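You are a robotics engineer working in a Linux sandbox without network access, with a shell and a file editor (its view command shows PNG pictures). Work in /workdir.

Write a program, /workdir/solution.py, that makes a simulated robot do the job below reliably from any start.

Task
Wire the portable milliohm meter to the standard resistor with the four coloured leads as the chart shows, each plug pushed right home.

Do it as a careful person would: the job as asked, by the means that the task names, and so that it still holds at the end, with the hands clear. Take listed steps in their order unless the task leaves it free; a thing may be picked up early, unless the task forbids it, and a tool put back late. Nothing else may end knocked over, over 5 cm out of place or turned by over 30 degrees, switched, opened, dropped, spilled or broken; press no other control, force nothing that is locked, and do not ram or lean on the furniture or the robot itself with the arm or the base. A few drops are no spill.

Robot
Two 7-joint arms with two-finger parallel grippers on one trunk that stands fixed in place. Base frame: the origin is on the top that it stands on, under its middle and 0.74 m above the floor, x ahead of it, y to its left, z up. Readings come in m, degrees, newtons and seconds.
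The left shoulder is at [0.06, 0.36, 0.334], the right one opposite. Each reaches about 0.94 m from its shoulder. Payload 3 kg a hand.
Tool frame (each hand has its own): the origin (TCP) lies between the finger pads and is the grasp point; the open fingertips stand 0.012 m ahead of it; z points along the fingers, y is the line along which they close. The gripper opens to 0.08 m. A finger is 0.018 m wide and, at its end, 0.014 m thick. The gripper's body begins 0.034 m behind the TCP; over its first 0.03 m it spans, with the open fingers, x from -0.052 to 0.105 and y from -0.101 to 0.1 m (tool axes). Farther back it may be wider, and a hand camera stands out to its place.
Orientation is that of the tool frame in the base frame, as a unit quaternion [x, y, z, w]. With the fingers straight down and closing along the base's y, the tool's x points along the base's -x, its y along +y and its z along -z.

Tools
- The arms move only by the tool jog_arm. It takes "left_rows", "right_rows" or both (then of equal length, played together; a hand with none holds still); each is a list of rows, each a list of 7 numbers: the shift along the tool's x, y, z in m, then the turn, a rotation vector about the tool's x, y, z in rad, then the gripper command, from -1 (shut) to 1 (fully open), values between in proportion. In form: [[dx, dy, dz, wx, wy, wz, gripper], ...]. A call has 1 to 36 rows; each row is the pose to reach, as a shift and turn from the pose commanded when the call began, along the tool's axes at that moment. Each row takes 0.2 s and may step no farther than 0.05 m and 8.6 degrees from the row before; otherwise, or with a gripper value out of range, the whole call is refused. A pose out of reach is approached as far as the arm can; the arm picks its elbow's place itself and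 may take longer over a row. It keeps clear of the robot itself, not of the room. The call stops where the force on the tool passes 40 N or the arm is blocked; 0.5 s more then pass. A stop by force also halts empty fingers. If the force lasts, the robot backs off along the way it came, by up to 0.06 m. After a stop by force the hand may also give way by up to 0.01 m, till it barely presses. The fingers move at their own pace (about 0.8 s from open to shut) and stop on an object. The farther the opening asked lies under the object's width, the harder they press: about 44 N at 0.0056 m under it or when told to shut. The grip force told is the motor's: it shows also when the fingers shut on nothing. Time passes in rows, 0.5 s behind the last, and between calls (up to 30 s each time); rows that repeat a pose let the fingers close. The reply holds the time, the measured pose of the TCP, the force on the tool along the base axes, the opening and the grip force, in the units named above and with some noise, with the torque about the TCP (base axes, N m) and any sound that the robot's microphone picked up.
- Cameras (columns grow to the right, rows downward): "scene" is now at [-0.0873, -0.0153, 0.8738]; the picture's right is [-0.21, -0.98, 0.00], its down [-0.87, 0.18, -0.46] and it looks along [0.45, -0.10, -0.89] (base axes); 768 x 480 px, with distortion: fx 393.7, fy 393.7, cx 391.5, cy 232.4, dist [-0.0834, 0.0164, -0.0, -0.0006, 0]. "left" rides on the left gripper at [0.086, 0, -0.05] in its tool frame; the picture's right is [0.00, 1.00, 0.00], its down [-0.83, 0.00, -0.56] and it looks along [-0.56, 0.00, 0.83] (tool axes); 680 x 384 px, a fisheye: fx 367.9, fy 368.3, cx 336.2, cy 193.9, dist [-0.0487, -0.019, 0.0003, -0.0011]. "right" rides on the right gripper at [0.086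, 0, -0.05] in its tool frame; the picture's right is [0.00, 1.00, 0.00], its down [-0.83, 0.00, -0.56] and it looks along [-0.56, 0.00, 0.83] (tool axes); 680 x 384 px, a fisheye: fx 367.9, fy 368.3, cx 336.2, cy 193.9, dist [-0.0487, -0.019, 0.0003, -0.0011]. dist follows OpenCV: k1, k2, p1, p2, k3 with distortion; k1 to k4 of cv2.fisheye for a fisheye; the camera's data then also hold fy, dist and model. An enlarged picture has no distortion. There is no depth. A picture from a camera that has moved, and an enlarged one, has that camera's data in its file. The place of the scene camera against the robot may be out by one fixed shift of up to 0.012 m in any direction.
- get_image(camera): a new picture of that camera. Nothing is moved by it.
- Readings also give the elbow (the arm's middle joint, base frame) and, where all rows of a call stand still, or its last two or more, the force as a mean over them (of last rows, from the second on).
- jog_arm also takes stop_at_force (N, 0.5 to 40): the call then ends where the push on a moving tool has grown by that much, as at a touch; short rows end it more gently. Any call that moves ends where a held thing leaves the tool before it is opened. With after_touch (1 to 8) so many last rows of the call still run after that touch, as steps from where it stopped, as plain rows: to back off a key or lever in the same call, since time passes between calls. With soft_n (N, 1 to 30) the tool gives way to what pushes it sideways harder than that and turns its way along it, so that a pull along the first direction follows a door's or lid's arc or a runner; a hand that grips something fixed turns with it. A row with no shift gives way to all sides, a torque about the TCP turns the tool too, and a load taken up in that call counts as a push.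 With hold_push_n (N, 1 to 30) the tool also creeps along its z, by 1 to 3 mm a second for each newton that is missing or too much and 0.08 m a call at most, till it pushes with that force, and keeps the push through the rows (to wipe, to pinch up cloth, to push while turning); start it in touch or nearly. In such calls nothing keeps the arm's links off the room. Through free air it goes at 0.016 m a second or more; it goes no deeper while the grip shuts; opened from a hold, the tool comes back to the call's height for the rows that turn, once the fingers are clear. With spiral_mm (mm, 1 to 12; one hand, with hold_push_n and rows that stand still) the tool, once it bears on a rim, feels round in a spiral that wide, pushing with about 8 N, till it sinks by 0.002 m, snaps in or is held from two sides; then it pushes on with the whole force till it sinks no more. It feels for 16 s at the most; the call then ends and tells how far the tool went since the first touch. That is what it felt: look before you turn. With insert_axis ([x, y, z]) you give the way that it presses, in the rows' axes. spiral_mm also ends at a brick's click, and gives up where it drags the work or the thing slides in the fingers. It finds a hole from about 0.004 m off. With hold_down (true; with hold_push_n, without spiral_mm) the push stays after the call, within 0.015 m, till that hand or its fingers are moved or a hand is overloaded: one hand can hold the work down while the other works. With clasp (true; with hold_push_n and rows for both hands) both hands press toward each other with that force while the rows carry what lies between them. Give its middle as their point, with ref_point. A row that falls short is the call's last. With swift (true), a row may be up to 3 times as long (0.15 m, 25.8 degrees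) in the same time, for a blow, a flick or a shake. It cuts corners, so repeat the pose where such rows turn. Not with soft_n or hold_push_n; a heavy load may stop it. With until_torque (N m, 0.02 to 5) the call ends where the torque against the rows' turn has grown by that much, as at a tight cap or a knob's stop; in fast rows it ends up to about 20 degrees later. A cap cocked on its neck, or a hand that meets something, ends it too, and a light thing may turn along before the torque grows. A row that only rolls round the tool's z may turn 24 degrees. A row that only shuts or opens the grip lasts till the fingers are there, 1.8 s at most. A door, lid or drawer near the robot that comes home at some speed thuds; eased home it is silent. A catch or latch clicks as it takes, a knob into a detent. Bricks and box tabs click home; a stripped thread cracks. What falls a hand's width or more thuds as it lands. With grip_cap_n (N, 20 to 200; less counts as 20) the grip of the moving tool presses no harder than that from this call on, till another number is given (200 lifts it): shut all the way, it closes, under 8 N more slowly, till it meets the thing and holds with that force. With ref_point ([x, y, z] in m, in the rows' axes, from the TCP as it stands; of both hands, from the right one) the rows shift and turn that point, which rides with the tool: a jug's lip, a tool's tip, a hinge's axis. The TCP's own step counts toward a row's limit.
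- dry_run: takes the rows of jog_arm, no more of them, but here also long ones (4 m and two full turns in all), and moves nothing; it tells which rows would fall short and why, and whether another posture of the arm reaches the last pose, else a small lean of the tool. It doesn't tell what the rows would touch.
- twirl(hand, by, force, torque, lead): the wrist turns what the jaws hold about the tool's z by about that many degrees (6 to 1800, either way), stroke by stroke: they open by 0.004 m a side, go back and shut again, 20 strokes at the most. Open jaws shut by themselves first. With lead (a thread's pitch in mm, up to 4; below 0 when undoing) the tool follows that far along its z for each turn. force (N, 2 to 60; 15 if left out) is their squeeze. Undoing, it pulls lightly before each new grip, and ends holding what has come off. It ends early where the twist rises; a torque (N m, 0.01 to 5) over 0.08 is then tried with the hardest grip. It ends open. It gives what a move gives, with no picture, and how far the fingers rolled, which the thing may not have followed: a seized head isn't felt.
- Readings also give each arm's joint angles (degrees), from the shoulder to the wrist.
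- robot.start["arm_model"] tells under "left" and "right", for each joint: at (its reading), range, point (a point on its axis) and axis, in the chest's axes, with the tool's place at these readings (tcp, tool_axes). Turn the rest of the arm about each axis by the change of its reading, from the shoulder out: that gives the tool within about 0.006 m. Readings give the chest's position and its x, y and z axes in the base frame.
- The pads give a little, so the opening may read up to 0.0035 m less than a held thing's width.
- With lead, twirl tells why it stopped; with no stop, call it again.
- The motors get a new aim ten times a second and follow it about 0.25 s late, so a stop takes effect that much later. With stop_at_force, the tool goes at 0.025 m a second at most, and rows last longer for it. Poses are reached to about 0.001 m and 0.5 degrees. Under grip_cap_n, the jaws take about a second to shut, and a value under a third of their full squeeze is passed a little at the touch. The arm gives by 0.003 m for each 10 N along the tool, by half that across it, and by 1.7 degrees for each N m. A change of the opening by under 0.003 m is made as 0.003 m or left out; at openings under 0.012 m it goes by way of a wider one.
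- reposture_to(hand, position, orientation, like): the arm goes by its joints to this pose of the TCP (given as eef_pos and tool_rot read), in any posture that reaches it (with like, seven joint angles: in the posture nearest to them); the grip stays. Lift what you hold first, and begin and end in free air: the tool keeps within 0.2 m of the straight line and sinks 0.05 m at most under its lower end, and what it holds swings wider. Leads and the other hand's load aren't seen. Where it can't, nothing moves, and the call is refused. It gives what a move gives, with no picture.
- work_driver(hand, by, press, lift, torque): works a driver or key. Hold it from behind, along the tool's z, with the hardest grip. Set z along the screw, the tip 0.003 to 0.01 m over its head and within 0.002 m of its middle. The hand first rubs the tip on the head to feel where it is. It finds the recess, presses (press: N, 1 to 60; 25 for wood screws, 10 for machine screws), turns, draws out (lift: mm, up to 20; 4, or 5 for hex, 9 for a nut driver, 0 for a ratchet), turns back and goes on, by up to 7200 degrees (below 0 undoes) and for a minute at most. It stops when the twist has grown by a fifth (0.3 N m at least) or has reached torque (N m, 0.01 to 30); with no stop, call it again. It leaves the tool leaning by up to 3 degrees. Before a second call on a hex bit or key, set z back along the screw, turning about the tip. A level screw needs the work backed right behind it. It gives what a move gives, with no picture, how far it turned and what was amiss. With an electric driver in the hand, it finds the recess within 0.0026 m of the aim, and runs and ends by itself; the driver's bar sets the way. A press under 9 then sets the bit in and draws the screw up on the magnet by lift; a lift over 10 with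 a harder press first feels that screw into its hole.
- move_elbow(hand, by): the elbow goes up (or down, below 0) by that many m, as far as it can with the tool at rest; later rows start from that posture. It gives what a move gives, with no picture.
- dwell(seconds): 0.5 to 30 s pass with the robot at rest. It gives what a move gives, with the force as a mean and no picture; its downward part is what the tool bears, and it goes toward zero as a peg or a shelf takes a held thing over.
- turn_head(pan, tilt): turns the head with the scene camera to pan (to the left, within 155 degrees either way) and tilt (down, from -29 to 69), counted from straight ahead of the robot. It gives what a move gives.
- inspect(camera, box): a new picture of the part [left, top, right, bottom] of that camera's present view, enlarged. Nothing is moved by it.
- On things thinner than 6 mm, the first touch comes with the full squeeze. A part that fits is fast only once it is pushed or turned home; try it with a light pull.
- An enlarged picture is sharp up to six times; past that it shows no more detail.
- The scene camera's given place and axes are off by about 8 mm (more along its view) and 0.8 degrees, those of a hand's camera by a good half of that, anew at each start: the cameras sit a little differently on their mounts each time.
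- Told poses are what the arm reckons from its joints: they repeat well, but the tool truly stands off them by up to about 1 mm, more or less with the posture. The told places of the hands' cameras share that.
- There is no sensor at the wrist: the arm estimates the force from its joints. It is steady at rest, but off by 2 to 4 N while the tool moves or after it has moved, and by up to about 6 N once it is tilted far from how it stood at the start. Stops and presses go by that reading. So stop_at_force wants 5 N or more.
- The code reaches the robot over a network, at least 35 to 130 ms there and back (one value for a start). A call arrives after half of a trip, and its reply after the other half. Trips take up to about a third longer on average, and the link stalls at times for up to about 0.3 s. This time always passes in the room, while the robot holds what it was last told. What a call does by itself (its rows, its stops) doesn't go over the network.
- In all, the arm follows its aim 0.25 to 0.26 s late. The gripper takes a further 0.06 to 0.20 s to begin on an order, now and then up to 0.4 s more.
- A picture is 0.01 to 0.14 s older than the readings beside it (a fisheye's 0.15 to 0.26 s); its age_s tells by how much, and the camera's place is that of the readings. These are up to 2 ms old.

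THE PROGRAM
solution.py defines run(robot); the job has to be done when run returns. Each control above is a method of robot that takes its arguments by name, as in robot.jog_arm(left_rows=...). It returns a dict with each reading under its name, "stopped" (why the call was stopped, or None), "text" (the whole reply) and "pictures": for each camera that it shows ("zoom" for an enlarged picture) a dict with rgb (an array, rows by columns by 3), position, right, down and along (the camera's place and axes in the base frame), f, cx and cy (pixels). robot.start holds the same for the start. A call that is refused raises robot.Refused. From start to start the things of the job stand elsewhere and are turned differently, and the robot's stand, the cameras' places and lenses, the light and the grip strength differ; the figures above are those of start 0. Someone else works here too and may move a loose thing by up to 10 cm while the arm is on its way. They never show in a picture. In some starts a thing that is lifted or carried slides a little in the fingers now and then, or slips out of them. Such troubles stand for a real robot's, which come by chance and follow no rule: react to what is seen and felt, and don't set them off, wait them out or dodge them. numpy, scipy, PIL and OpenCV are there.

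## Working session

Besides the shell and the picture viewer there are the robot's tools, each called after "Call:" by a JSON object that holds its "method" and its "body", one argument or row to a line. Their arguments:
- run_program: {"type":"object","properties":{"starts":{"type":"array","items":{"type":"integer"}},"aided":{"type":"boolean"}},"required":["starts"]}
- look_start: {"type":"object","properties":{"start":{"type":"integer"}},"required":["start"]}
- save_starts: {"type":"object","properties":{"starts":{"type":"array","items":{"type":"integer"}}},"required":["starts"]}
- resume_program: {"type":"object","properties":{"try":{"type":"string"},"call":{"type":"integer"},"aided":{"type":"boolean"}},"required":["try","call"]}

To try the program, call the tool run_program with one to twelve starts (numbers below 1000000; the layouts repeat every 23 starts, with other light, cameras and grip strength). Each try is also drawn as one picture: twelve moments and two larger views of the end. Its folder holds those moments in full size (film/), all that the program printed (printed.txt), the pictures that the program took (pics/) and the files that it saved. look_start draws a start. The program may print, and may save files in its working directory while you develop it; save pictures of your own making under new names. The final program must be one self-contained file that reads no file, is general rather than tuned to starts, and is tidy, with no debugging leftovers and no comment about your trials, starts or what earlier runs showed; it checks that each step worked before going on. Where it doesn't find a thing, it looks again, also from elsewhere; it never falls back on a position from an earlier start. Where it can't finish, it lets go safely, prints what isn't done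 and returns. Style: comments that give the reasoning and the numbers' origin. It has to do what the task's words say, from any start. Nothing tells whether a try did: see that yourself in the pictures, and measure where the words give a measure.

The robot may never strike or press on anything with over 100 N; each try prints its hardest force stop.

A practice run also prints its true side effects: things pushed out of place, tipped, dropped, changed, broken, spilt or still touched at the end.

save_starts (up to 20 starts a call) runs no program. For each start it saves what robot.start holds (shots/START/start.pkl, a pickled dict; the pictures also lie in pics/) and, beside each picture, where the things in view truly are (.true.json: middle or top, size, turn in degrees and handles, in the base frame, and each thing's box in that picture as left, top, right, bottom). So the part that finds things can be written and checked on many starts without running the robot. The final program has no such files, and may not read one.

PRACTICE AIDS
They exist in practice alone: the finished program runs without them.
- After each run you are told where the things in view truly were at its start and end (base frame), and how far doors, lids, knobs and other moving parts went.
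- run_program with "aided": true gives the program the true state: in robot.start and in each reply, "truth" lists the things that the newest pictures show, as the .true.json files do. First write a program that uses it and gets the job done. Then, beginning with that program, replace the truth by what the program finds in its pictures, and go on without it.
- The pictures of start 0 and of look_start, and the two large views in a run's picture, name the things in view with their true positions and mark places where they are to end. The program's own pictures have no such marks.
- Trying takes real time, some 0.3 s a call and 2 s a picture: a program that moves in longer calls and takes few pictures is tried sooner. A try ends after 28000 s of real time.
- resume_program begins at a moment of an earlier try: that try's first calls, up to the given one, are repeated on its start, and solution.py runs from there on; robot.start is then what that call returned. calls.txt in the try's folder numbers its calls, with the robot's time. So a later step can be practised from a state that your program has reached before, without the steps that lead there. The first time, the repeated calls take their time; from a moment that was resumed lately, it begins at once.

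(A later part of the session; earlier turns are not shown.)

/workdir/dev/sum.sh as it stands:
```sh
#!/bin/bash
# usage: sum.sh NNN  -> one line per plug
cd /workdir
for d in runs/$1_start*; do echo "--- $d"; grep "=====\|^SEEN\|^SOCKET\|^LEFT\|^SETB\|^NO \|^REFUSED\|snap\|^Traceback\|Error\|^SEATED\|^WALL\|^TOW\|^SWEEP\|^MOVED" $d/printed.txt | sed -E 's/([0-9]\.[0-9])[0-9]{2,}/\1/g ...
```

```bash
cd /workdir; bash dev/sum.sh 012 260; wc -l src/*
```

```text
--- runs/012_start0

 yellow U+ left;SOCKET {U+: [ 0.8, -0.2]} {U-: [ 1.2, -2.4], U+: [ 1.6, -3. ], I+: [ 2. , -3.6]};SEEN 39.7 44.2 0.4 [1.2 0. 0.8];LEFT [ 0.9 -0.0 9.9];snap;LEFT 2 [1.1 0.1 0.7];LEFT push [1.2 0.2 0.7];
 yellow P1 left;SOCKET {P1: [-0.4, 0.5]} {I-: [ 2., -5.], P2: [ 0.4, -2.1], P1: [ 1.1, -2.3], C2: [ 0. , -2.8], C1: [ 0.7, -3.8]};SEEN 47.1 46.6 0.4 [2.7 0. 0.3];LEFT [ 0.1 -0.3 11.0];LEFT 2 [ 0.0 -0.3 5.0];snap;LEFT push [ 0.6 -0.5 -0.0];
 green P2 right;SOCKET {P2: [-0.8, 0.5]} {P2: [-1. , 2.9], C2: [-1.1, 3.4]};SEEN 40.1 42.6 0.4 [2.2 0. 2.1];LEFT [ 0.8 0.2 10.3];snap;LEFT 2 [ 0.9 0.4 -0.2];LEFT push [ 1.1 0.4 -0.3];
 green U- right;SOCKET {} {I-: [0.5, 6.1], I+: [0.5, 3.4]};SEEN 40.1 45.1 0.5 [-1.84 0. 1.76];LEFT [ 1.2 0.1 10.6];LEFT 2 [1.1 0.0 6.4];LEFT push [1.0 0.5 5.3];NO SNAP;snap;LEFT push [-0.5 0.3 -2.0];
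 black C2 right;SOCKET {C2: [-0.7, 0.5]} {C2: [-1.2, 3.5]};SEEN 40.2 49.2 0.5 [ 1.3 -0. 1.2];LEFT [ 0.3 0.0 10.5];LEFT 2 [0.6 0.2 5.1];snap;LEFT push [1.0 0.1 0.4];SETBACK no black plug could be reached;
 black I- right;SOCKET {I-: [0.2, 0. ]} {};SEEN 39.9 40.9 0.5 [ 0.8 -0. 0.5];LEFT [0.0 0.0 9.9];snap;LEFT 2 [ 0.5 -0.1 -0.8];LEFT push [ 0.7 0.0 -0.9];
 red I+ left;SOCKET {I+: [1.6, 0.2]} {I+: [ 2.5, -0.6]};SEEN 40.0 40.0 0.4 [ 0.4 0. -0.8];LEFT [-0.1 -0.0 9.7];snap;LEFT 2 [0.0 0.3 0.7];LEFT push [0.2 0.2 0.7];
 red C1 left;SOCKET {C1: [-0.1, 0.4]} {};SEEN 47.1 53.6 0.4 [1.3 0. 1.5];LEFT [ 0.4 -0.0 14.2];SOCKET {C1: [-0.6, 0.4]} {};SEEN 53.6 53.6 0.4 [-0.19 -0. -0.5];LEFT [ 0.8 -1.5 11.1 ];LEFT 2 [ 0.9 -1.2 5.5 ];snap;LEFT push [ 1.9 -1.6 -0.3 ];SEATED [C1, C2, I+, I

--- runs/012_start10

 yellow U+ left;SOCKET {U+: [-0.3, -1.2]} {U-: [0.6, 0.7], U+: [0.5, 0.8], I+: [0.5, 1. ]};SEEN 39.8 31.3 0.3 [ 0.6 -0. 1.5];LEFT [ 0.5 -0.3 15.5];SOCKET {U+: [ 0.2, -1. ]} {U-: [0.5, 0.6], U+: [0.5, 0.7], I+: [0.4, 0.9]};SEEN 31.3 31.8 0.3 [-0.3 0. 0.0];LEFT 
 yellow U+ left;SOCKET {U+: [ 0.1, -1.2]} {U-: [ 0.6, -0.2], U+: [ 0.6, -0.3], I+: [ 0.6, -0.4]};SEEN 39.8 42.8 0.3 [0.8 0. 3.9];LEFT [-0.0 0.35 9.8];snap;LEFT 2 [0.0 0.75 0.8];LEFT push [0.2 0.85 0.6];SETBACK no yellow plug could be reached;SETBACK no green p
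 red I+ left;SOCKET {I+: [-0.7, -1.4]} {U+: [ 0.8, -1.4], I+: [ 0.8, -1.7]};SEEN 40.1 40.6 0.4 [-0.4 0. 1.3];LEFT [ 0.6 -0.0 10.9];LEFT 2 [0.9 0.0 4.6];snap;LEFT push [1.0 0.3 1.2];
 red C1 left;SOCKET {C1: [ 0.5, -1.2]} {C2: [ 0.7, -1. ], C1: [ 0.9, -0.1]};SEEN 46.5 46.5 0.5 [0.2 0. 0.4];LEFT [-0.0 -0.1 15.8];SOCKET {C1: [ 0.3, -1.2]} {C2: [1.1, 0.7], C1: [1.2, 2.3]};SEEN 46.5 47.0 0.5 [ 0.6 0. -0.7 ];LEFT [ 0.0 0.0 10.8];snap;LEFT 2 [ 0

--- runs/012_start13

 yellow U+ left;SOCKET {U+: [0.1, 0.1]} {U-: [ 1.4, -3.8], U+: [ 1.6, -4.4], I+: [ 1.8, -5.1]};SEEN 40.3 40.3 0.4 [-0.1 -0. 0.6];LEFT [ 0.0 0.4 10.6];LEFT 2 [-0.1 0.4 5.6];snap;LEFT push [0.0 0.4 0.8];
 yellow P1 left;SOCKET {P1: [-0.4, 0.4]} {I-: [ 1. , -6.2], P2: [ 0.1, -2.7], P1: [ 0.3, -3.6], C2: [ 0. , -3.4], C1: [ 0.2, -4.4]};SEEN 39.8 46.8 0.4 [-0.7 -0. 3.8];LEFT [ 0.0 -0.3 10.6];LEFT 2 [-0.0 0.1 1.5];snap;LEFT push [ 0.4 -0.1 -0.7];
 green P2 right;SOCKET {P2: [ 0.6, -1. ]} {P2: [-0.6, 2.2], C2: [-0.9, 2.2]};SEEN 40.3 46.8 0.4 [-0.5 -0. 1.1];LEFT [ 0.2 0.6 10.6];LEFT 2 [0.2 0.9 6.2];snap;LEFT push [0.9 0.7 1.0];
 green U- right;SOCKET {U-: [ 1.6, -1.3]} {I-: [0.8, 2.6], U+: [0.9, 1.8], I+: [0.9, 1.3]};SEEN 39.9 46.9 0.5 [-1.4 0. 0.6];LEFT [ 0.0 0.5 10.1];LEFT 2 [0.3 0.6 5.2];snap;LEFT push [0.7 0.9 0.6];
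 black C2 right;SOCKET {C2: [ 0.4, -1. ]} {C2: [-0.4, 1.1]};SEEN 39.9 44.4 0.5 [0.9 0. 0.7];LEFT [ 0.6 0.4 11.2];LEFT 2 [0.9 0.8 6.4];snap;LEFT push [0.8 0.7 0.5];
 black I- right;SOCKET {I-: [ 1.2, -1.2]} {C1: [-0.3, 1.2]};SEEN 40.0 41.0 0.5 [-0.1 0. 0.3];LEFT [ 0.7 0.7 10.6];snap;LEFT 2 [0.2 0.7 1.8];LEFT push [0.8 0.8 0.2];
 red I+ left;SOCKET {I+: [0.1, 0.1]} {I+: [ 1.5, -2.5]};SEEN 39.9 40.4 0.4 [-0.2 -0. -0.0];LEFT [-0.2 0.0 10.1];snap;LEFT 2 [0.1 0.1 0.5];LEFT push [0.0 0.1 0.5];SETBACK no red plug could be reached;SEATED [C2, I+, I-, P1, P2, U+, U-];WALL 650 SIM 451.5;

--- runs/012_start4

 yellow U+ left;SOCKET {U+: [-0.9, -1.2]} {U-: [-0.1, -1.9], U+: [-0.1, -2.2], I+: [ 0. , -2.6]};SEEN 39.9 40.4 0.4 [-0.7 -0. 0.4];LEFT [ 0.2 0.0 10.9];LEFT 2 [0.2 0.0 6.1];snap;LEFT push [ 0.5 -0.1 0.9];SETBACK no yellow plug could be reached;
 green P2 right;SOCKET {P2: [-0.8, -0.2]} {P2: [-0.7, 1.8], P1: [-0.7, 1.1], C2: [-0.9, 1.6]};SEEN 39.9 37.4 0.4 [-0.0 0. 2.4];LEFT [ 0.2 -0.0 14.7];SOCKET {P2: [-1., 0.]} {P2: [-0.7, 0.1], C2: [-0.7, -0.1]};SEEN 37.4 37.4 0.4 [ 0.9 -0. -0.4];LEFT [ 0.2 -0.5 1
 green U- right;SOCKET {U-: [-0.2, -0.1]} {I-: [-1. , 4.5], I+: [-0.8, 2.5], U+: [-0.9, 3.1]};SEEN 39.8 45.3 0.5 [-1.3 0. 3.9];LEFT [ 0.5 -0.0 15.4];SOCKET {U-: [ 0.1, -1.3]} {I-: [-1.4, 2.2], U+: [-1.2, 1.7], I+: [-1.1, 1.4]};SEEN 45.3 45.3 0.5 [ 0.8 -0. -0.0
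 black C2 right;SOCKET {C2: [-0.7, 0.2]} {C2: [-1. , 1.7]};SEEN 39.6 40.1 0.5 [0.4 0. 0.4];LEFT [-0.4 -0.5 11.2];LEFT 2 [-0.1 0.1 5.8];snap;LEFT push [ 0.0 -0.5 0.7];
 black I- right;SOCKET {I-: [-0.2, -0. ]} {P1: [-0.6, 2.8], C1: [-0.9, 2.5]};SEEN 40.0 42.0 0.5 [-0.4 0. 0.3];LEFT [-0.3 -0.6 14.3 ];SOCKET {I-: [-0.2, 0. ]} {P1: [-0.6, 2.1], C1: [-0.7, 1.8]};SEEN 42.0 42.5 0.5 [ 0.2 -0. -0.2];LEFT [ 0.1 -0.7 15.5];SOCKET {I-
 red I+ left;SOCKET {I+: [-0.3, -0.9]} {};SEEN 39.9 39.9 0.4 [ 1.7 -0. 0.3];LEFT [-0.0 -0.4 10.2];LEFT 2 [ 0.5 -0.2 4.5];snap;LEFT push [ 0.3 -0.2 -0.4];SETBACK no red plug could be reached;
 red C1 left;SOCKET {C1: [-1. , -0.7]} {};SEEN 47.1 47.6 0.4 [1.3 0. 0.5];LEFT [ 0.3 0.2 10.9];LEFT 2 [ 0.5 -0.1 4.2];LEFT push [ 0.6 -0.2 1.4];NO SNAP;LEFT push [-1.8 -0.1 -5.2];NO SNAP;LEFT push [-1.9 -0.2 -2.6];NO SNAP;SEATED [C1, C2, I+, I-, P2, U+, U-];WA

--- runs/012_start5
Traceback most recent call last:;WALL 12 SIM 15.3;

--- runs/012_start6

 yellow U+ left;SOCKET {U+: [-0.3, -1.2]} {U-: [ 0.7, -1.7], U+: [ 0.5, -1.9], I+: [ 0.3, -2.1]};SEEN 40.1 39.6 0.3 [-1.1 -0. 0.7];LEFT [-0.1 0.0 10.6];LEFT 2 [-0.4 0.1 3.8];snap;LEFT push [0.2 0.0 0.5];
 yellow P1 left;SOCKET {P1: [ 0.4, -1. ]} {I-: [ 0.9, -5.3], P2: [ 1.4, -2. ], P1: [ 1.2, -2.9], C2: [ 1.1, -2.1], C1: [ 0.8, -3.1]};SEEN 39.9 39.4 0.4 [0.5 0. 0.1];LEFT [-0.0 0.0 15.4];SOCKET {P1: [ 0., -1.]} {I-: [ 0.9, -4.7], P2: [ 1.5, -1.8], P1: [ 1.2, -2
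 green P2 right;SOCKET {P2: [ 0.4, -0.5]} {P2: [0.6, 1.7], C2: [0.5, 1.4]};SEEN 40.3 40.3 0.4 [ 0.7 -0. -1.3];LEFT [-0.7 0.1 9.8];LEFT 2 [-0.7 0.5 4.7];snap;LEFT push [-0.0 0.4 0.1];
 green U- right;SOCKET {U-: [-0.9, -0.7]} {I-: [0.2, 2.5], I+: [-0.2, 1.7], U+: [-0.1, 2.1]};SEEN 40.2 45.7 0.5 [ 0.0 -0. 2.9];LEFT [-0.2 0.3 11.0];LEFT 2 [-0.1 0.6 6.3];snap;LEFT push [0.4 0.5 0.6];
 black C2 right;SOCKET {C2: [ 0.6, -0.6]} {C2: [0.7, 2.5]};SEEN 40.4 40.9 0.6 [ 0.8 0. -1.7 ];LEFT [ 0.7 -0.3 16.5];SOCKET {C2: [ 0.5, -0.2]} {C2: [0.4, 1.9]};SEEN 40.9 41.4 0.6 [-0.3 -0. 0.5];LEFT [ 0.3 -0.4 11.4 ];LEFT 2 [ 0.4 -0.1 5.6 ];snap;LEFT push [ 0.7
 black I- right;SOCKET {I-: [-0.3, -0.8]} {C1: [-0. , 1.7]};SEEN 39.6 44.6 0.5 [-0.3 0. 0.4];LEFT [-0.1 0.0 10.71 ];LEFT 2 [-0.0 0.5 2.71 ];snap;LEFT push [-0.1 0.4 0.31 ];
 red I+ left;SOCKET {I+: [-0.2, -1.8]} {I+: [ 0.9, -1.8]};SEEN 39.9 39.9 0.4 [-0.7 0. 0.9];LEFT [-0.1 0.1 9.0];snap;LEFT 2 [0.0 0.2 1.2];LEFT push [0.3 0.2 1.1];SETBACK no red plug could be reached;
 red C1 left;SOCKET {C1: [ 0.4, -0.5]} {};SEEN 47.1 47.6 0.5 [1.6 0. 0.3];LEFT [-0.4 -0.5 15.6];SOCKET {C1: [ 1.2, -0.3]} {};SEEN 47.6 47.1 0.5 [-0.2 -0. 0.7];LEFT [ 1.1 -0.5 10.7];LEFT 2 [ 1.1 -0.7 5.4];snap;LEFT push [ 1.9 -1.1 -0.2];SEATED [C1, C2, I+, I-, 

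--- runs/012_start7
Traceback most recent call last:;WALL 12 SIM 15.8;

--- runs/012_start9

 yellow U+ left;SOCKET {U+: [-0.4, -0.5]} {U-: [ 1.8, -1.4], U+: [ 2. , -1.6], I+: [ 2.2, -1.9]};SEEN 39.9 44.4 0.4 [-0.4 -0. -0.7];LEFT [-0.3 -0.0 9.6];snap;LEFT 2 [-0.0 0.1 0.4];LEFT push [0.1 0.1 0.3];SETBACK the fingers did not close on the yellow plug alo
 yellow P1 left;SOCKET {P1: [-1.2, -0.6]} {I-: [ 1.9, -4.3], P2: [ 1., -2.], P1: [ 1.3, -2.6], C2: [ 0.6, -2.5], C1: [ 0.9, -2.3]};SEEN 46.8 52.3 0.5 [1.0 0. 0.3];LEFT [-0.3 -0.1 10.8 ];LEFT 2 [ 0.0 -0.3 4.1 ];snap;LEFT push [ 0.9 -0.8 -0.1 ];
 green P2 right;SOCKET {P2: [-0.3, 0. ]} {C2: [-1.2, 0.3]};SEEN 47.0 47.5 0.5 [ 1.7 -0. 0.4];LEFT [-0.0 -0.5 10.4];LEFT 2 [ 0.1 -0.6 4.0];snap;LEFT push [ 0.2 -0.6 0.0];
 green U- right;SOCKET {U-: [0.2, 0.4]} {I+: [0.1, 1.8]};SEEN 40.0 46.5 0.4 [-0.2 0. 0.2];LEFT [-0.3 -0.3 9.8];snap;LEFT 2 [-0.0 -0.6 0.1];LEFT push [ 0.3 -0.5 0.0];
 black C2 right;SOCKET {C2: [-0.5, -0.2]} {C2: [-1. , 0.8]};SEEN 40.2 40.7 0.5 [1.5 0. 0.7];LEFT [ 0.2 -0.3 10.3];snap;LEFT 2 [ 0.5 -0.4 -0.0];LEFT push [ 0.6 -0.4 -0.1];
 black I- right;SOCKET {I-: [0.3, 0.4]} {C1: [-1. , 1.5]};SEEN 39.9 45.4 0.4 [-1.4 0. 0.4];LEFT [ 0.4 -0.2 15.4];SOCKET {I-: [0.7, 0.4]} {C1: [-0.9, 1.4]};SEEN 45.4 45.9 0.4 [ 0.6 -0. -0.2];LEFT [ 0.5 0.8 15.5];SOCKET {I-: [0.2, 0.7]} {C1: [-0.9, 1.2]};SEEN 45
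 red I+ left;SOCKET {I+: [-0.3, -0.6]} {I+: [ 2.8, -0.9]};SEEN 40.0 45.5 0.4 [-1.1 -0. -0.2];LEFT [-0.0 0.1 10.3];snap;LEFT 2 [-0.1 0.1 0.6];LEFT push [0.0 0.0 0.5];SETBACK no red plug could be reached;SEATED [C2, I+, I-, P1, P2, U+, U-];WALL 739 SIM 512.2;

  112 src/10_geometry.py
  116 src/20_sockets.py
  179 src/30_plugs.py
  173 src/40_arms.py
   84 src/50_bench.py
  334 src/60_job.py
  998 total
```

```bash
cd /workdir; cat src/60_job.py
```

```text
# ---------------------------------------------------------------------------- the job

# The hand works from behind a socket, so the resistor's front row (yellow, green) comes first.
ORDER = ("yellow", "green", "black", "red")
# A plug lying flat is taken with the hand leaning over its cord. It then points 40 degrees off the
# fingers, and stands upright once the hand leans that much the other way.
GRASP_TILT = 50.0
GRASP_BACK = 0.011
GRASP_OPENING = 0.024
# Where the pads bear on a held plug (tool frame); it turns about this point when it slips.
PAD_CONTACT = np.array([-0.004, 0.0, 0.007])
LEAD_LENGTH = 0.47


def pitch_of(held):
    """The angle between a held plug and the fingers."""
    return float(np.degrees(np.arctan2(held.axis[0], held.axis[2])))


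def turned_in_hand(held, angle):
    turn = Rotation.from_euler("y", angle, degrees=True).as_matrix()
    return held.out_of(PAD_CONTACT - turn @ PAD_CONTACT, turn)


class Job:
    def __init__(self, robot):
        self.robot = robot
        readings = dict(robot.start)
        self.arms = [Arm(robot, readings, side) for side in ("left", "right")]
        self.bench = None
        self.sides = {}
        self.failed_grasps = []

    def other(self, arm):
        return self.arms[arm is self.arms[0]]

    def nearest_arm(self, place):
        return self.arms[int(place[1] < self.bench.beside_board(0, 0.0))]

    def rest(self, arm, bearing=65.0):
        pose = np.array([*(arm.base + 0.36 * heading(arm.sign * bearing)), arm.sign * bearing, 20.0])
        if not arm.is_at(pose):
            arm.swing(pose)

    # ------------------------------------------------------------------------ getting to know the kit

    def prepare(self):
        for arm in self.arms:
            # The hands start as low as the chart's top, and a swing may dip by 5 cm.
            arm.move(shifted(arm.pose(), max(0.35 - arm.pose()[2], 0.0) * UP))
            self.rest(arm)
        found = [self.calibrate(arm) for arm in self.arms]
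        self.bench = Bench({name: (found[0][name] + found[1][name]) / 2 for name in PANEL_HALF})

    def find_kit(self, arm):
        for x, y in ((0.32, -0.10), (0.28, -0.22), (0.36, 0.05), (0.45, -0.10), (0.30, 0.20)):
            arm.swing(viewpoint([x, y, PANEL_HEIGHT], 0.33, 0.0, CAMERA_DOWN_TILT))
            view = arm.look()
            collars = find_collars(view, (x, y), (0.18, 0.36))
            panels = {name: match_panel(view, collars, name) for name in PANEL_HALF}
            if all(pose is not None for pose in panels.values()):
                return view, Bench(panels)
        raise Setback("the meter and the resistor were not found")

    def calibrate(self, arm):
        view, bench = self.find_kit(arm)
        middle = np.mean([bench.socket(name) for name in SOCKETS], 0)
        views = [view]
        for pose in (viewpoint(middle, 0.24, -90.0 * arm.sign, 20.0),
                     viewpoint(middle, 0.20, -180.0 * arm.sign, 0.0),
                     np.array([*(middle + (0.06, 0.0, 0.13)), -180.0 * arm.sign, -39.0])):
            arm.move(arm.roomy(pose))
            views.append(arm.look())
        bench.travel(arm, shifted(arm.pose(), 0.12 * UP))
        self.rest(arm)
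        sightings = []
        for view in views:
            pairs = [(name, view.project(place)) for place, _ in find_collars(view, middle, (0.09, 0.22))
                     for name in SOCKETS if np.linalg.norm(place - bench.socket(name)) < 0.021]
            if pairs:
                sightings.append((view.picture, *zip(*pairs)))
        arm.mount, panels, miss = calibrate(sightings, bench.panels)
        print("CAL", arm.mount, panels, miss, [len(s[1]) for s in sightings])
        return panels

    def check_kit(self, arm):
        middle = np.mean([self.bench.socket(name) for name in SOCKETS], 0)
        self.rest(self.other(arm))
        arm.swing(viewpoint(middle, 0.33, 0.0, CAMERA_DOWN_TILT + 10.0))
        for panel, pose in self.bench.panels.items():
            view = arm.look(on_panel(pose, (0.0, 0.0)), 0.12)

    # ------------------------------------------------------------------------ taking up a plug

    def survey(self, sign):
        """Three views of the bench to the left of the board (sign 1), to its right, or of the kit (0)."""
        arm = self.arms[sign < 0]
        middle = np.array([0.29, self.bench.beside_board(sign, 0.2), 0.0])
        self.rest(self.other(arm))
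        arm.opening = FULL_OPENING
        poses = [viewpoint(middle + shift, 0.42, 0.0, tilt)
                 for shift, tilt in (((0.05, 0.0, 0.0), 52.0), ((0.0, 0.07, 0.0), 42.0), ((0.0, -0.07, 0.0), 42.0))]
        arm.swing(poses[0])
        views = [arm.look()]
        for pose in poses[1:]:
            arm.move(pose)
            views.append(arm.look())
        return views, middle

    def loose_plugs(self, views, colour, middle):
        plugs = distinct([plug for pair in itertools.combinations(views, 2)
                          for plug in locate_plugs(pair, colour, middle, (0.27, 0.33))])
        return [plug for plug in plugs
                if all(np.linalg.norm((plug.middle - self.bench.socket(name))[:2]) > 0.02 for name in self.bench.seated)]

    def grasp_pose(self, arm, plug, skew, tilt):
        place = plug.middle - GRASP_BACK * plug.axis
        # The fingers' lowest corner (12 mm ahead of the TCP, 9 mm aside) stays 1.5 mm off the top.
        place[2] = self.bench.height(plug.middle) + heading(tilt) @ (0.012, 0.009, 0.0) + 0.001
        return np.array([*place, arm.easy_yaw(place, yaw_of(-plug.axis) + skew), tilt])

    def grasp_options(self, plugs, colour):
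        options = []
        for plug, arm, skew, tilt in itertools.product(
                [plug for plug in plugs if plug.colour == colour], self.arms, (0, -12, 12), (GRASP_TILT, 43.0)):
            pose = self.grasp_pose(arm, plug, skew, tilt)
            stretch = arm.stretch(shifted(pose, 0.04 * UP))
            others = [other for other in plugs if other is not plug]
            lying = abs(plug.middle[2] - BODY_HALF_WIDTH - self.bench.height(plug.middle)) < 0.009
            if lying and LEAST_STRETCH < stretch < MOST_STRETCH and self.bench.clearance(pose, 0.003, others) > 0.001:
                failures = sum(np.linalg.norm(place - plug.middle) < 0.02 for place in self.failed_grasps)
                inner = any(other.colour == colour and arm.sign * (other.middle - plug.middle) @ plug.axes[:, 1] < 0
                            for other in others)
                cost = (inner + abs(skew) / 8 + (GRASP_TILT - tilt) / 7 + 30 * max(0.26 - stretch, 0.0)
                        + 2 * (arm is not self.nearest_arm(plug.middle)) + 3 * (1 - plug.score) + 4 * failures)
                options.append((cost, plug, arm, skew, tilt))
        return sorted(options, key=lambda option: option[0])

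    def pick(self, colour):
        for sign in sorted((1, -1, 0), key=lambda sign: sign != self.sides.get(colour)):
            views, middle = self.survey(sign)
            plugs = [plug for any_colour in CHART for plug in self.loose_plugs(views, any_colour, middle)]
            print("SURVEY", sign, [(p.colour, p.middle.round(4), round(yaw_of(-p.axis)), round(p.score, 2)) for p in plugs])
            for plug in plugs:
                self.sides[plug.colour] = sign
            for cost, plug, arm, skew, tilt in self.grasp_options(plugs, colour):
                print("OPTION", cost, plug.middle, arm.side, skew, tilt)
                pose = self.grasp_pose(arm, plug, skew, tilt)
                self.rest(self.other(arm))
                arm.opening = GRASP_OPENING + 0.006
                self.bench.travel(arm, pose)
                if arm.reaches(shifted(pose, 0.04 * UP), pose):
                    self.failed_grasps.append(plug.middle)
                    held = self.grasp(arm, plug, skew, tilt)
                    self.failed_grasps.clear()
                    return arm, held
            if any(plug.colour == colour for plug in plugs):
                break
        raise Setback(f"no {colour} plug could be reached")

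    def grasp(self, arm, plug, skew, tilt):
        arm.move(shifted(self.grasp_pose(arm, plug, skew, tilt), 0.04 * UP))
        level = self.bench.height(plug.middle) + BODY_HALF_WIDTH
        view = arm.look(plug.middle, 0.05)
        found = [near for near in spot_plugs(view, plug.colour, plug.middle, (0.04, 0.04), level)
                 if np.linalg.norm(near.middle - plug.middle) < 0.015 and near.axis @ plug.axis > 0.9]
        if not found:
            raise Setback(f"the {plug.colour} plug is no longer where it was seen")
        plug = fit_plug(view, found[0], UP, 0.005, 12.0)
        print("PRE", plug.middle, yaw_of(-plug.axis), plug.score)
        pose = self.grasp_pose(arm, plug, skew, tilt)
        arm.opening = GRASP_OPENING
        arm.move(shifted(pose, 0.018 * UP))
        arm.feel(pose, 8.0)
        if arm.pose()[2] > pose[2] + 0.0035:
            raise Setback(f"something is in the way at the {plug.colour} plug")
        if not 0.0098 < arm.grip(0.0) < 0.0125:
            arm.grip(GRASP_OPENING)
            raise Setback(f"the fingers did not close on the {plug.colour} plug alone")
        now = arm.pose()
        axis = -heading(now[3])
        middle = np.array([*(pose[:3] + GRASP_BACK * axis)[:2], level])
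        held = Plug(plug.colour, middle, level_axes(axis)).into(now[:3], tool_axes(now))
        return Plug(plug.colour, held.middle * (1, 0, 1), held.axes)

    # ------------------------------------------------------------------------ carrying

    def parking(self, sign):
        return np.array([0.42, self.bench.beside_board(sign, 0.19), 0.0])

    def way_to(self, arm, colour, name):
        socket = self.bench.socket(name)
        twin = next(other for other in CHART[colour] if other != name)
        if twin in self.bench.seated:
            front = self.bench.kit[0] - 0.14
            return [np.array([front, y, 0.28, -160.0 * arm.sign, -40.0]) for y in (self.bench.socket(twin)[1], socket[1])]
        spot = self.parking(self.nearest_arm(socket).sign)
        return [np.array([*(spot + (0.20, 0.0, 0.36)), -70.0 * arm.sign, 0.0]),
                np.array([*(0.7 * spot + 0.3 * socket), -160.0 * arm.sign, -40.0])]

    def watch_post(self, watcher, target, twin):
        backdrop = self.bench.beside_board(-watcher.sign, 0.24)
        tilt = 90.0 + CAMERA_DOWN_TILT - np.degrees(np.arctan2(target[2], abs(backdrop - target[1])))
        for slant, distance in sorted(itertools.product((0, 10, 20, 30), (0.30, 0.38, 0.46)),
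                                      key=lambda pair: pair[0] + 150 * pair[1]):
            pose = viewpoint(target, distance, watcher.sign * (90.0 - slant), tilt)
            if (watcher.stretch(pose) > 0.27 and self.bench.clearance(pose, 0.02) > 0.03
                    and abs((twin - target) @ tool_axes(pose)[:, 1]) > 0.02):
                break
        return pose

    def post_watcher(self, watcher, post):
        if not watcher.is_at(post):
            watcher.opening = FULL_OPENING
            watcher.swing(watcher.roomy(shifted(post, 0.08 * UP)))
            watcher.move(post)

    # ------------------------------------------------------------------------ plugging in

    def take_aim(self, arm, held, name):
        pose = arm.pose()
        axes = tool_axes(pose)
        watcher = self.other(arm)
        socket = self.bench.socket(name)
        own = self.bench.sockets_seen(arm.look(socket, 0.035), socket, 0.03)
        view = watcher.look(socket + [(0.0, 0.05, 0.0), (0.0, -0.05, 0.0), (0.05, 0.0, 0.0)], 0.025)
        across = self.bench.sockets_seen(view, socket, 0.13)
        print("SOCKET", {n: (v * 1000).round(1)[:2] for n, v in own.items()}, {n: (v * 1000).round(1)[:2] for n, v in across.items()})
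        guess = turned_in_hand(held, 5.0).out_of(pose[:3], axes)
        view = watcher.look(guess.middle, 0.04)
        if across:
            view.origin -= across[min(across, key=lambda other: np.linalg.norm(self.bench.socket(other) - socket))]
        seen = fit_plug(view, guess, axes[:, 1], 0.008, 25.0).into(pose[:3], axes)
        turned = turned_in_hand(held, pitch_of(seen) - pitch_of(held))
        print("SEEN", pitch_of(held), pitch_of(seen), seen.score, (seen.middle - turned.middle) @ seen.axes * 1000)
        if name in own:
            socket = socket + (own[name] @ axes[:, 1]) * axes[:, 1]
        return (seen if seen.score > 0.3 else held), socket

    def plug_in(self, arm, held, name):
        socket = self.bench.socket(name)
        watcher = self.other(arm)
        twin = self.bench.socket(next(other for other in CHART[held.colour] if other != name))
        post = self.watch_post(watcher, socket + 0.085 * UP, twin)
        facing = arm.easy_yaw(socket, post[3] + 90.0 * watcher.sign)
        yaw = arm.easy_yaw(socket, self.bench.panels[SOCKETS[name][0]][2] + 180.0)
        shown = pose_with(held.middle, socket + 0.085 * UP, facing, -pitch_of(held))
        self.bench.travel(arm, *self.way_to(arm, held.colour, name), shown)
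        for hop in 0.0013 * np.array([(0, 0, 0), (0, 1, 0), (0, -1, 0), (-1, 0, 0), (1, 0, 0)]):
            arm.move(shown)
            self.post_watcher(watcher, post)
            held, socket = self.take_aim(arm, held, name)
            if not 22.0 < pitch_of(held) < 57.0:
                raise Setback(f"the {held.colour} plug has turned too far in the fingers")
            home = pose_with(held.tip, socket + hop - (PIN_LENGTH + 0.0004) * UP, yaw, -min(pitch_of(held), 51.0))
            arm.move(shifted(home, 0.05 * UP), shifted(home, 0.021 * UP), step=0.012)
            arm.heard_snap = False
            arm.feel(shifted(home, 0.009 * UP), 6.0, 0.0015)
            print("LEFT", (arm.pose() - home)[:3] * 1000)
            if arm.pose()[2] < home[2] + 0.013:
                break
        else:
            raise Setback(f"the {held.colour} plug did not find socket {name}")
        if not arm.feel(shifted(home, -0.003 * UP), 12.0, 0.002) and not arm.heard_snap:
            print("NO RESISTANCE")
        print("LEFT 2", (arm.pose() - home)[:3] * 1000)
        for attempt in range(3):
            self.press(arm)
            print("LEFT push", (arm.pose() - home)[:3] * 1000)
            if arm.heard_snap:
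                break
            print("NO SNAP")
            arm.grip(0.02)
            arm.move(np.array([*(socket - 0.008 * heading(yaw) + 0.030 * UP), yaw, -40.0]), step=0.003)
            arm.grip(0.0)
        self.bench.seated.add(name)
        self.let_go(arm)
        watcher.look(socket + 0.02 * UP, 0.04)
        self.bench.travel(watcher, shifted(post, 0.08 * UP))

    def press(self, arm):
        downward = (-UP @ tool_axes(arm.pose())).tolist()
        for _ in range(4):
            before = arm.pose()[2]
            arm.jog(np.zeros((6, 6)), hold_push_n=30, insert_axis=downward)
            if before - arm.pose()[2] < 0.0004:
                break
        arm.jog(arm.rows([shifted(arm.pose(), 0.00021 * max(arm.reading("contact_force")[2] - 3.0, 0.0) * UP)]))

    def let_go(self, arm):
        arm.grip(0.022)
        pose = arm.pose()
        back = shifted(pose, -0.04 * tool_axes(pose)[:, 2])
        arm.move(back, self.bench.aloft(arm, shifted(back, 0.15 * UP)))

    def connect(self, colour):
        free = [name for name in CHART[colour] if name not in self.bench.seated]
        arm, held = self.pick(colour)
        start = arm.pose()
        name = min(free, key=lambda name: abs(self.bench.socket(name)[1] - start[1]))
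        print("=====", colour, name, arm.side)
        self.plug_in(arm, held, name)
        self.check_kit(arm)

    def recover(self):
        for arm in self.arms:
            if arm.opening == 0.0:
                arm.grip(0.022)
            try:
                self.bench.travel(arm, shifted(arm.pose(), 0.05 * UP))
            except Setback as setback:
                print("SETBACK in recover", setback)

    def wire(self):
        for colour in ORDER:
            for _ in range(3):
                if self.bench.seated.issuperset(CHART[colour]):
                    break
                try:
                    self.connect(colour)
                except Setback as setback:
                    print("SETBACK", setback)
                    self.recover()


def run(robot):
    job = Job(robot)
    job.prepare()
    job.wire()
    for arm in job.arms:
        job.rest(arm)
    print("SEATED", sorted(job.bench.seated))
```

```bash
cd /workdir; cat src/40_arms.py src/50_bench.py
```

```text
# ---------------------------------------------------------------------------- arms

# A hand's pose is (x, y, z, yaw, tilt): the TCP, the direction toward which the hand leans, and
# by how many degrees. The fingers always close along a level line. With a tilt above 0 the
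# camera is on the upper side.
DOWN = np.diag([-1.0, 1.0, -1.0])
CAMERA_PLACE = np.array([0.086, 0.0, -0.05])
CAMERA_SIGHT = unit([-0.56, 0.0, 0.83])
CAMERA_DOWN_TILT = 34.0
FULL_OPENING = 0.08
# A little under the limits of a row, since the commanded pose is known only as it is measured.
ROW_STEP = 0.045
ROW_TURN = 8.0
# 22 rows turn by under 180 degrees, where a rotation vector is still unambiguous.
CALL_ROWS = 22
# Wrist to shoulder (m): the elbow meets its stops at 0.21 and 0.72.
LEAST_STRETCH, EASY_STRETCH, MOST_STRETCH = 0.222, 0.29, 0.69


def tool_axes(pose):
    return Rotation.from_euler("ZY", pose[3:], degrees=True).as_matrix() @ DOWN


def pose_with(local, place, yaw, tilt):
    """The hand pose that puts the tool-frame point local at place."""
    pose = np.array([0.0, 0.0, 0.0, yaw, tilt])
    pose[:3] = place - tool_axes(pose) @ local
    return pose


def viewpoint(target, distance, yaw, tilt):
    """The hand pose whose camera looks at target from that distance."""
    return pose_with(CAMERA_PLACE + distance * CAMERA_SIGHT, np.asarray(target), yaw, tilt)


def shifted(pose, shift):
    return pose + np.append(shift, (0.0, 0.0))


class Setback(Exception):
    """A step did not work; the caller may put things right and try again."""


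class Arm:
    """One arm with its gripper and camera. Both arms share one dict of the latest readings."""

    def __init__(self, robot, readings, side):
        self.robot, self.readings, self.side = robot, readings, side
        self.sign = 1.0 if side == "left" else -1.0
        self.base = np.add(readings["chest position"], robot.start["arm_model"][side]["point"][0])
        self.mount = np.zeros(6)
        self.opening = FULL_OPENING
        self.lens = robot.start["pictures"][side]
        self.heard_snap = False

    def reading(self, name):
        return np.array(self.readings[f"{self.side}_{name}"], float)

    def pose(self):
        """The measured pose. The last joint tells which whole turn its yaw is in."""
        place = self.reading("eef_pos")
        axes = Rotation.from_quat(self.reading("tool_rot")).as_matrix()
        yaw = wrap(yaw_of(axes[:, 1]) - 90.0,
                   yaw_of(place - self.base) + self.sign * self.reading("joint angles")[6])
        return np.array([*place, yaw, np.degrees(np.arctan2(-axes[:, 2] @ heading(yaw), -axes[2, 2]))])

    def is_at(self, goal):
        miss = self.pose() - goal
        return np.linalg.norm(miss[:3]) < 0.008 and np.abs(wrap(miss[3:])).max() < 3.0

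    def easy_yaw(self, place, yaw):
        """That direction, in the whole turn nearest the middle of the last joint's range (-45)."""
        return wrap(yaw, yaw_of(place - self.base) - 45.0 * self.sign)

    def stretch(self, pose):
        """How far the wrist is from the shoulder in that pose, with the elbow up. The lengths
        are the arm model's: TCP to last joint, its offset from the wrist, and the upper arm."""
        fingers = tool_axes(pose)[:, 2]
        joint = pose[:3] - 0.207 * fingers - self.base
        to_elbow = 0.32 * UP - joint
        return np.linalg.norm(joint + 0.088 * unit(to_elbow - (to_elbow @ fingers) * fingers))

    def roomy(self, pose):
        """That pose, moved away from the shoulder until the elbow is well off its stop."""
        while self.stretch(pose) < EASY_STRETCH:
            pose = shifted(pose, 0.01 * heading(yaw_of(pose[:3] - self.base)))
        return pose

    def path(self, goals, step=ROW_STEP, turn=ROW_TURN):
        poses = [self.pose()]
        for goal in goals:
            change = goal - poses[-1]
            count = max(1.0, np.linalg.norm(change[:3]) / step, np.linalg.norm(change[3:]) / turn)
            poses += list(np.linspace(poses[-1], goal, int(np.ceil(count)) + 1)[1:])
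        return poses[1:]

    def rows(self, poses):
        place = self.reading("eef_pos")
        axes = Rotation.from_quat(self.reading("tool_rot")).as_matrix()
        return [np.concatenate([(pose[:3] - place) @ axes,
                                Rotation.from_matrix(axes.T @ tool_axes(pose)).as_rotvec()])
                for pose in poses]

    def arguments(self, rows):
        grip = 2.0 * self.opening / FULL_OPENING - 1.0
        return {f"{self.side}_rows": [[*map(float, row), grip] for row in rows]}

    def jog(self, rows, **options):
        reply = self.robot.jog_arm(**self.arguments(rows), **options)
        self.readings.update(reply)
        self.heard_snap |= "snap" in reply["text"]
        return reply

    def reaches(self, *goals):
        poses = self.path(goals, 4 * ROW_STEP, 4 * ROW_TURN)
        return "every row is in reach" in self.robot.dry_run(**self.arguments(self.rows(poses)))["text"]

    def move(self, *goals, step=ROW_STEP):
        """Goes through free air by way of the goals, and checks that it has arrived."""
        poses = self.path(goals, step)
        for part in np.array_split(poses, -(-len(poses) // CALL_ROWS)):
            if np.linalg.norm(self.rows(part[:1])[0] / ([0.05] * 3 + [0.15] * 3), np.inf) > 1.0:
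                break
            stopped = self.jog(self.rows(part))["stopped"]
            if stopped:
                raise Setback(f"the {self.side} arm {stopped}")
        if not self.is_at(goals[-1]):
            raise Setback(f"the {self.side} arm fell short of its goal")

    def swing(self, goal):
        """Takes the empty hand to a high pose by its joints. Over many rows the elbow wanders;
        this puts it back on top."""
        bearing = yaw_of(goal[:3] - 0.207 * tool_axes(goal)[:, 2] - self.base)
        posture = [-self.sign * bearing, 0.0, 0.0, 135.0, 0.0, 80.0, self.sign * (goal[3] - bearing)]
        try:
            self.readings.update(self.robot.reposture_to(
                hand=self.side, position=goal[:3].tolist(), like=[float(angle) for angle in posture],
                orientation=Rotation.from_matrix(tool_axes(goal)).as_quat().tolist()))
        except self.robot.Refused:
            pass
        if not self.is_at(goal):
            self.move(goal)

    def feel(self, goal, force, step=0.005):
        """Goes slowly toward goal; tells whether it touched something on the way."""
        return bool(self.jog(self.rows(self.path([goal], step)), stop_at_force=force)["stopped"])

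    def grip(self, opening):
        """Opens or shuts the fingers where they are; gives the opening that they reach."""
        self.opening = opening
        self.jog(np.zeros((2, 6)))
        return float(self.reading("width"))

    def look(self, points=None, margin=0.0):
        """A picture from the hand's camera; enlarged, if points (with a margin in m) are given."""
        if points is None:
            return View(self.robot.get_image(camera=self.side)["pictures"][self.side], self.mount)
        axes = Rotation.from_quat(self.reading("tool_rot")).as_matrix()
        along = axes @ CAMERA_SIGHT
        wide = View({**self.lens, "position": self.reading("eef_pos") + axes @ CAMERA_PLACE,
                     "right": axes[:, 1], "down": np.cross(along, axes[:, 1]), "along": along}, self.mount)
        return View(enlarge(self.robot, self.side, wide, points, margin), self.mount)


def enlarge(robot, camera, wide, points, margin):
    """The enlarged picture of that part of the wide view which holds the points and a margin."""
    corners = margin * np.concatenate([wide.axes.T[:2], -wide.axes.T[:2]])
    pixels = wide.project(np.reshape(points, (-1, 1, 3)) + corners).reshape(-1, 2)
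    low = np.clip(pixels.min(0), 0, wide.size - 40)
    high = np.clip(pixels.max(0), low + 40, wide.size)
    return robot.inspect(camera=camera, box=[int(v) for v in (*low, *high)])["pictures"]["zoom"]


# ---------------------------------------------------------------------------- bench

# The rest of the kit in the frame of the meter as it was laid out: the board under it, and the
# chart that leans back from the board's far edge.
BOARD_MIDDLE, BOARD_HALF = (0.055, -0.090), (0.160, 0.220)
CHART_MIDDLE, CHART_HALF, CHART_HEIGHT = (0.320, -0.020), (0.097, 0.240), 0.265
SEATED_TOP = PANEL_HEIGHT + 0.042
# With the TCP this high, a held plug passes over the arches of the cords that are plugged in.
TRAVEL_HEIGHT = 0.21


def block(xs, ys, zs):
    """Points at most 15 mm apart that fill a box."""
    ticks = [np.linspace(low, high, 2 + int((high - low) / 0.015)) for low, high in (xs, ys, zs)]
    return np.array(list(itertools.product(*ticks)))


# The hand's bulk in the tool frame: the fingers opened for a plug, the gripper's body, the box
# behind it, the camera and the wrist.
HULL = np.concatenate([
    block((-0.008, 0.008), (-0.026, 0.026), (-0.034, 0.011)),
    block((-0.022, 0.022), (-0.101, 0.101), (-0.107, -0.035)),
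    block((-0.052, -0.022), (-0.030, 0.030), (-0.082, -0.046)),
    block((0.022, 0.0965), (-0.025, 0.025), (-0.083, -0.0503)),
    block((-0.050, 0.050), (-0.050, 0.050), (-0.140, -0.110)),
    block((-0.070, 0.070), (-0.060, 0.060), (-0.260, -0.140))])


class Bench:
    """What stands where on the bench, and which sockets have their plugs."""

    def __init__(self, panels):
        self.panels = dict(panels)
        self.kit = panels["meter"]
        self.seated = set()

    def socket(self, name):
        return on_panel(self.panels[SOCKETS[name][0]], SOCKETS[name][2])

    def sockets_seen(self, view, middle, reach):
        """The sockets round middle that the view shows in their places, each with how far off it seems."""
        return {name: place - self.socket(name) for place, _ in find_collars(view, middle, (reach, reach))
                for name in SOCKETS if np.linalg.norm(place - self.socket(name)) < 0.008}

    def beside_board(self, sign, distance):
        """The y of a line that far from the board's left (sign 1) or right edge; 0 gives its middle."""
        return on_panel(self.kit, BOARD_MIDDLE)[1] + sign * (BOARD_HALF[1] + distance)

    def height(self, points, margin=0.0, loose=()):
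        """The top of whatever stands within margin of these points; loose are plugs lying about."""
        def local(pose):
            return (points[..., :2] - pose[:2]) @ turn2d(pose[2])

        def within(flat, half):
            return np.all(np.abs(flat) < np.add(half, margin), -1)

        on_chart = local(self.kit) - CHART_MIDDLE
        slope = ramp(on_chart[..., 0] + margin, -CHART_HALF[0], CHART_HALF[0] - 0.01)
        tops = [BOARD_HEIGHT * within(local(self.kit) - BOARD_MIDDLE, BOARD_HALF),
                CHART_HEIGHT * slope * within(on_chart, CHART_HALF)]
        tops += [PANEL_HEIGHT * within(local(pose), PANEL_HALF[name]) for name, pose in self.panels.items()]
        tops += [SEATED_TOP * within(points[..., :2] - self.socket(name)[:2], BODY_HALF_WIDTH)
                 for name in self.seated]
        tops += [(plug.middle[2] + BODY_HALF_WIDTH)
                 * within(local([*plug.middle[:2], yaw_of(plug.axis)]), (BODY_HALF_LENGTH, BODY_HALF_WIDTH))
                 for plug in loose]
        return np.max(tops, 0)

    def clearance(self, pose, margin, loose=()):
        """How far the hand could sink from that pose."""
        points = pose[:3] + HULL @ tool_axes(pose).T
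        return float(np.min(points[:, 2] - self.height(points, margin, loose)))

    def aloft(self, arm, pose):
        """The pose over this one in which the hand is free to travel."""
        pose = arm.roomy(shifted(pose, max(TRAVEL_HEIGHT - pose[2], 0.0) * UP))
        return shifted(pose, max(0.03 - self.clearance(pose, 0.02), 0.0) * UP)

    def travel(self, arm, *goals):
        """Lifts the hand and takes it over the goals in turn."""
        poses = [arm.pose(), *arm.path(goals, 3 * ROW_STEP, 3 * ROW_TURN)]
        arm.move(*[self.aloft(arm, pose) for pose in poses])
```

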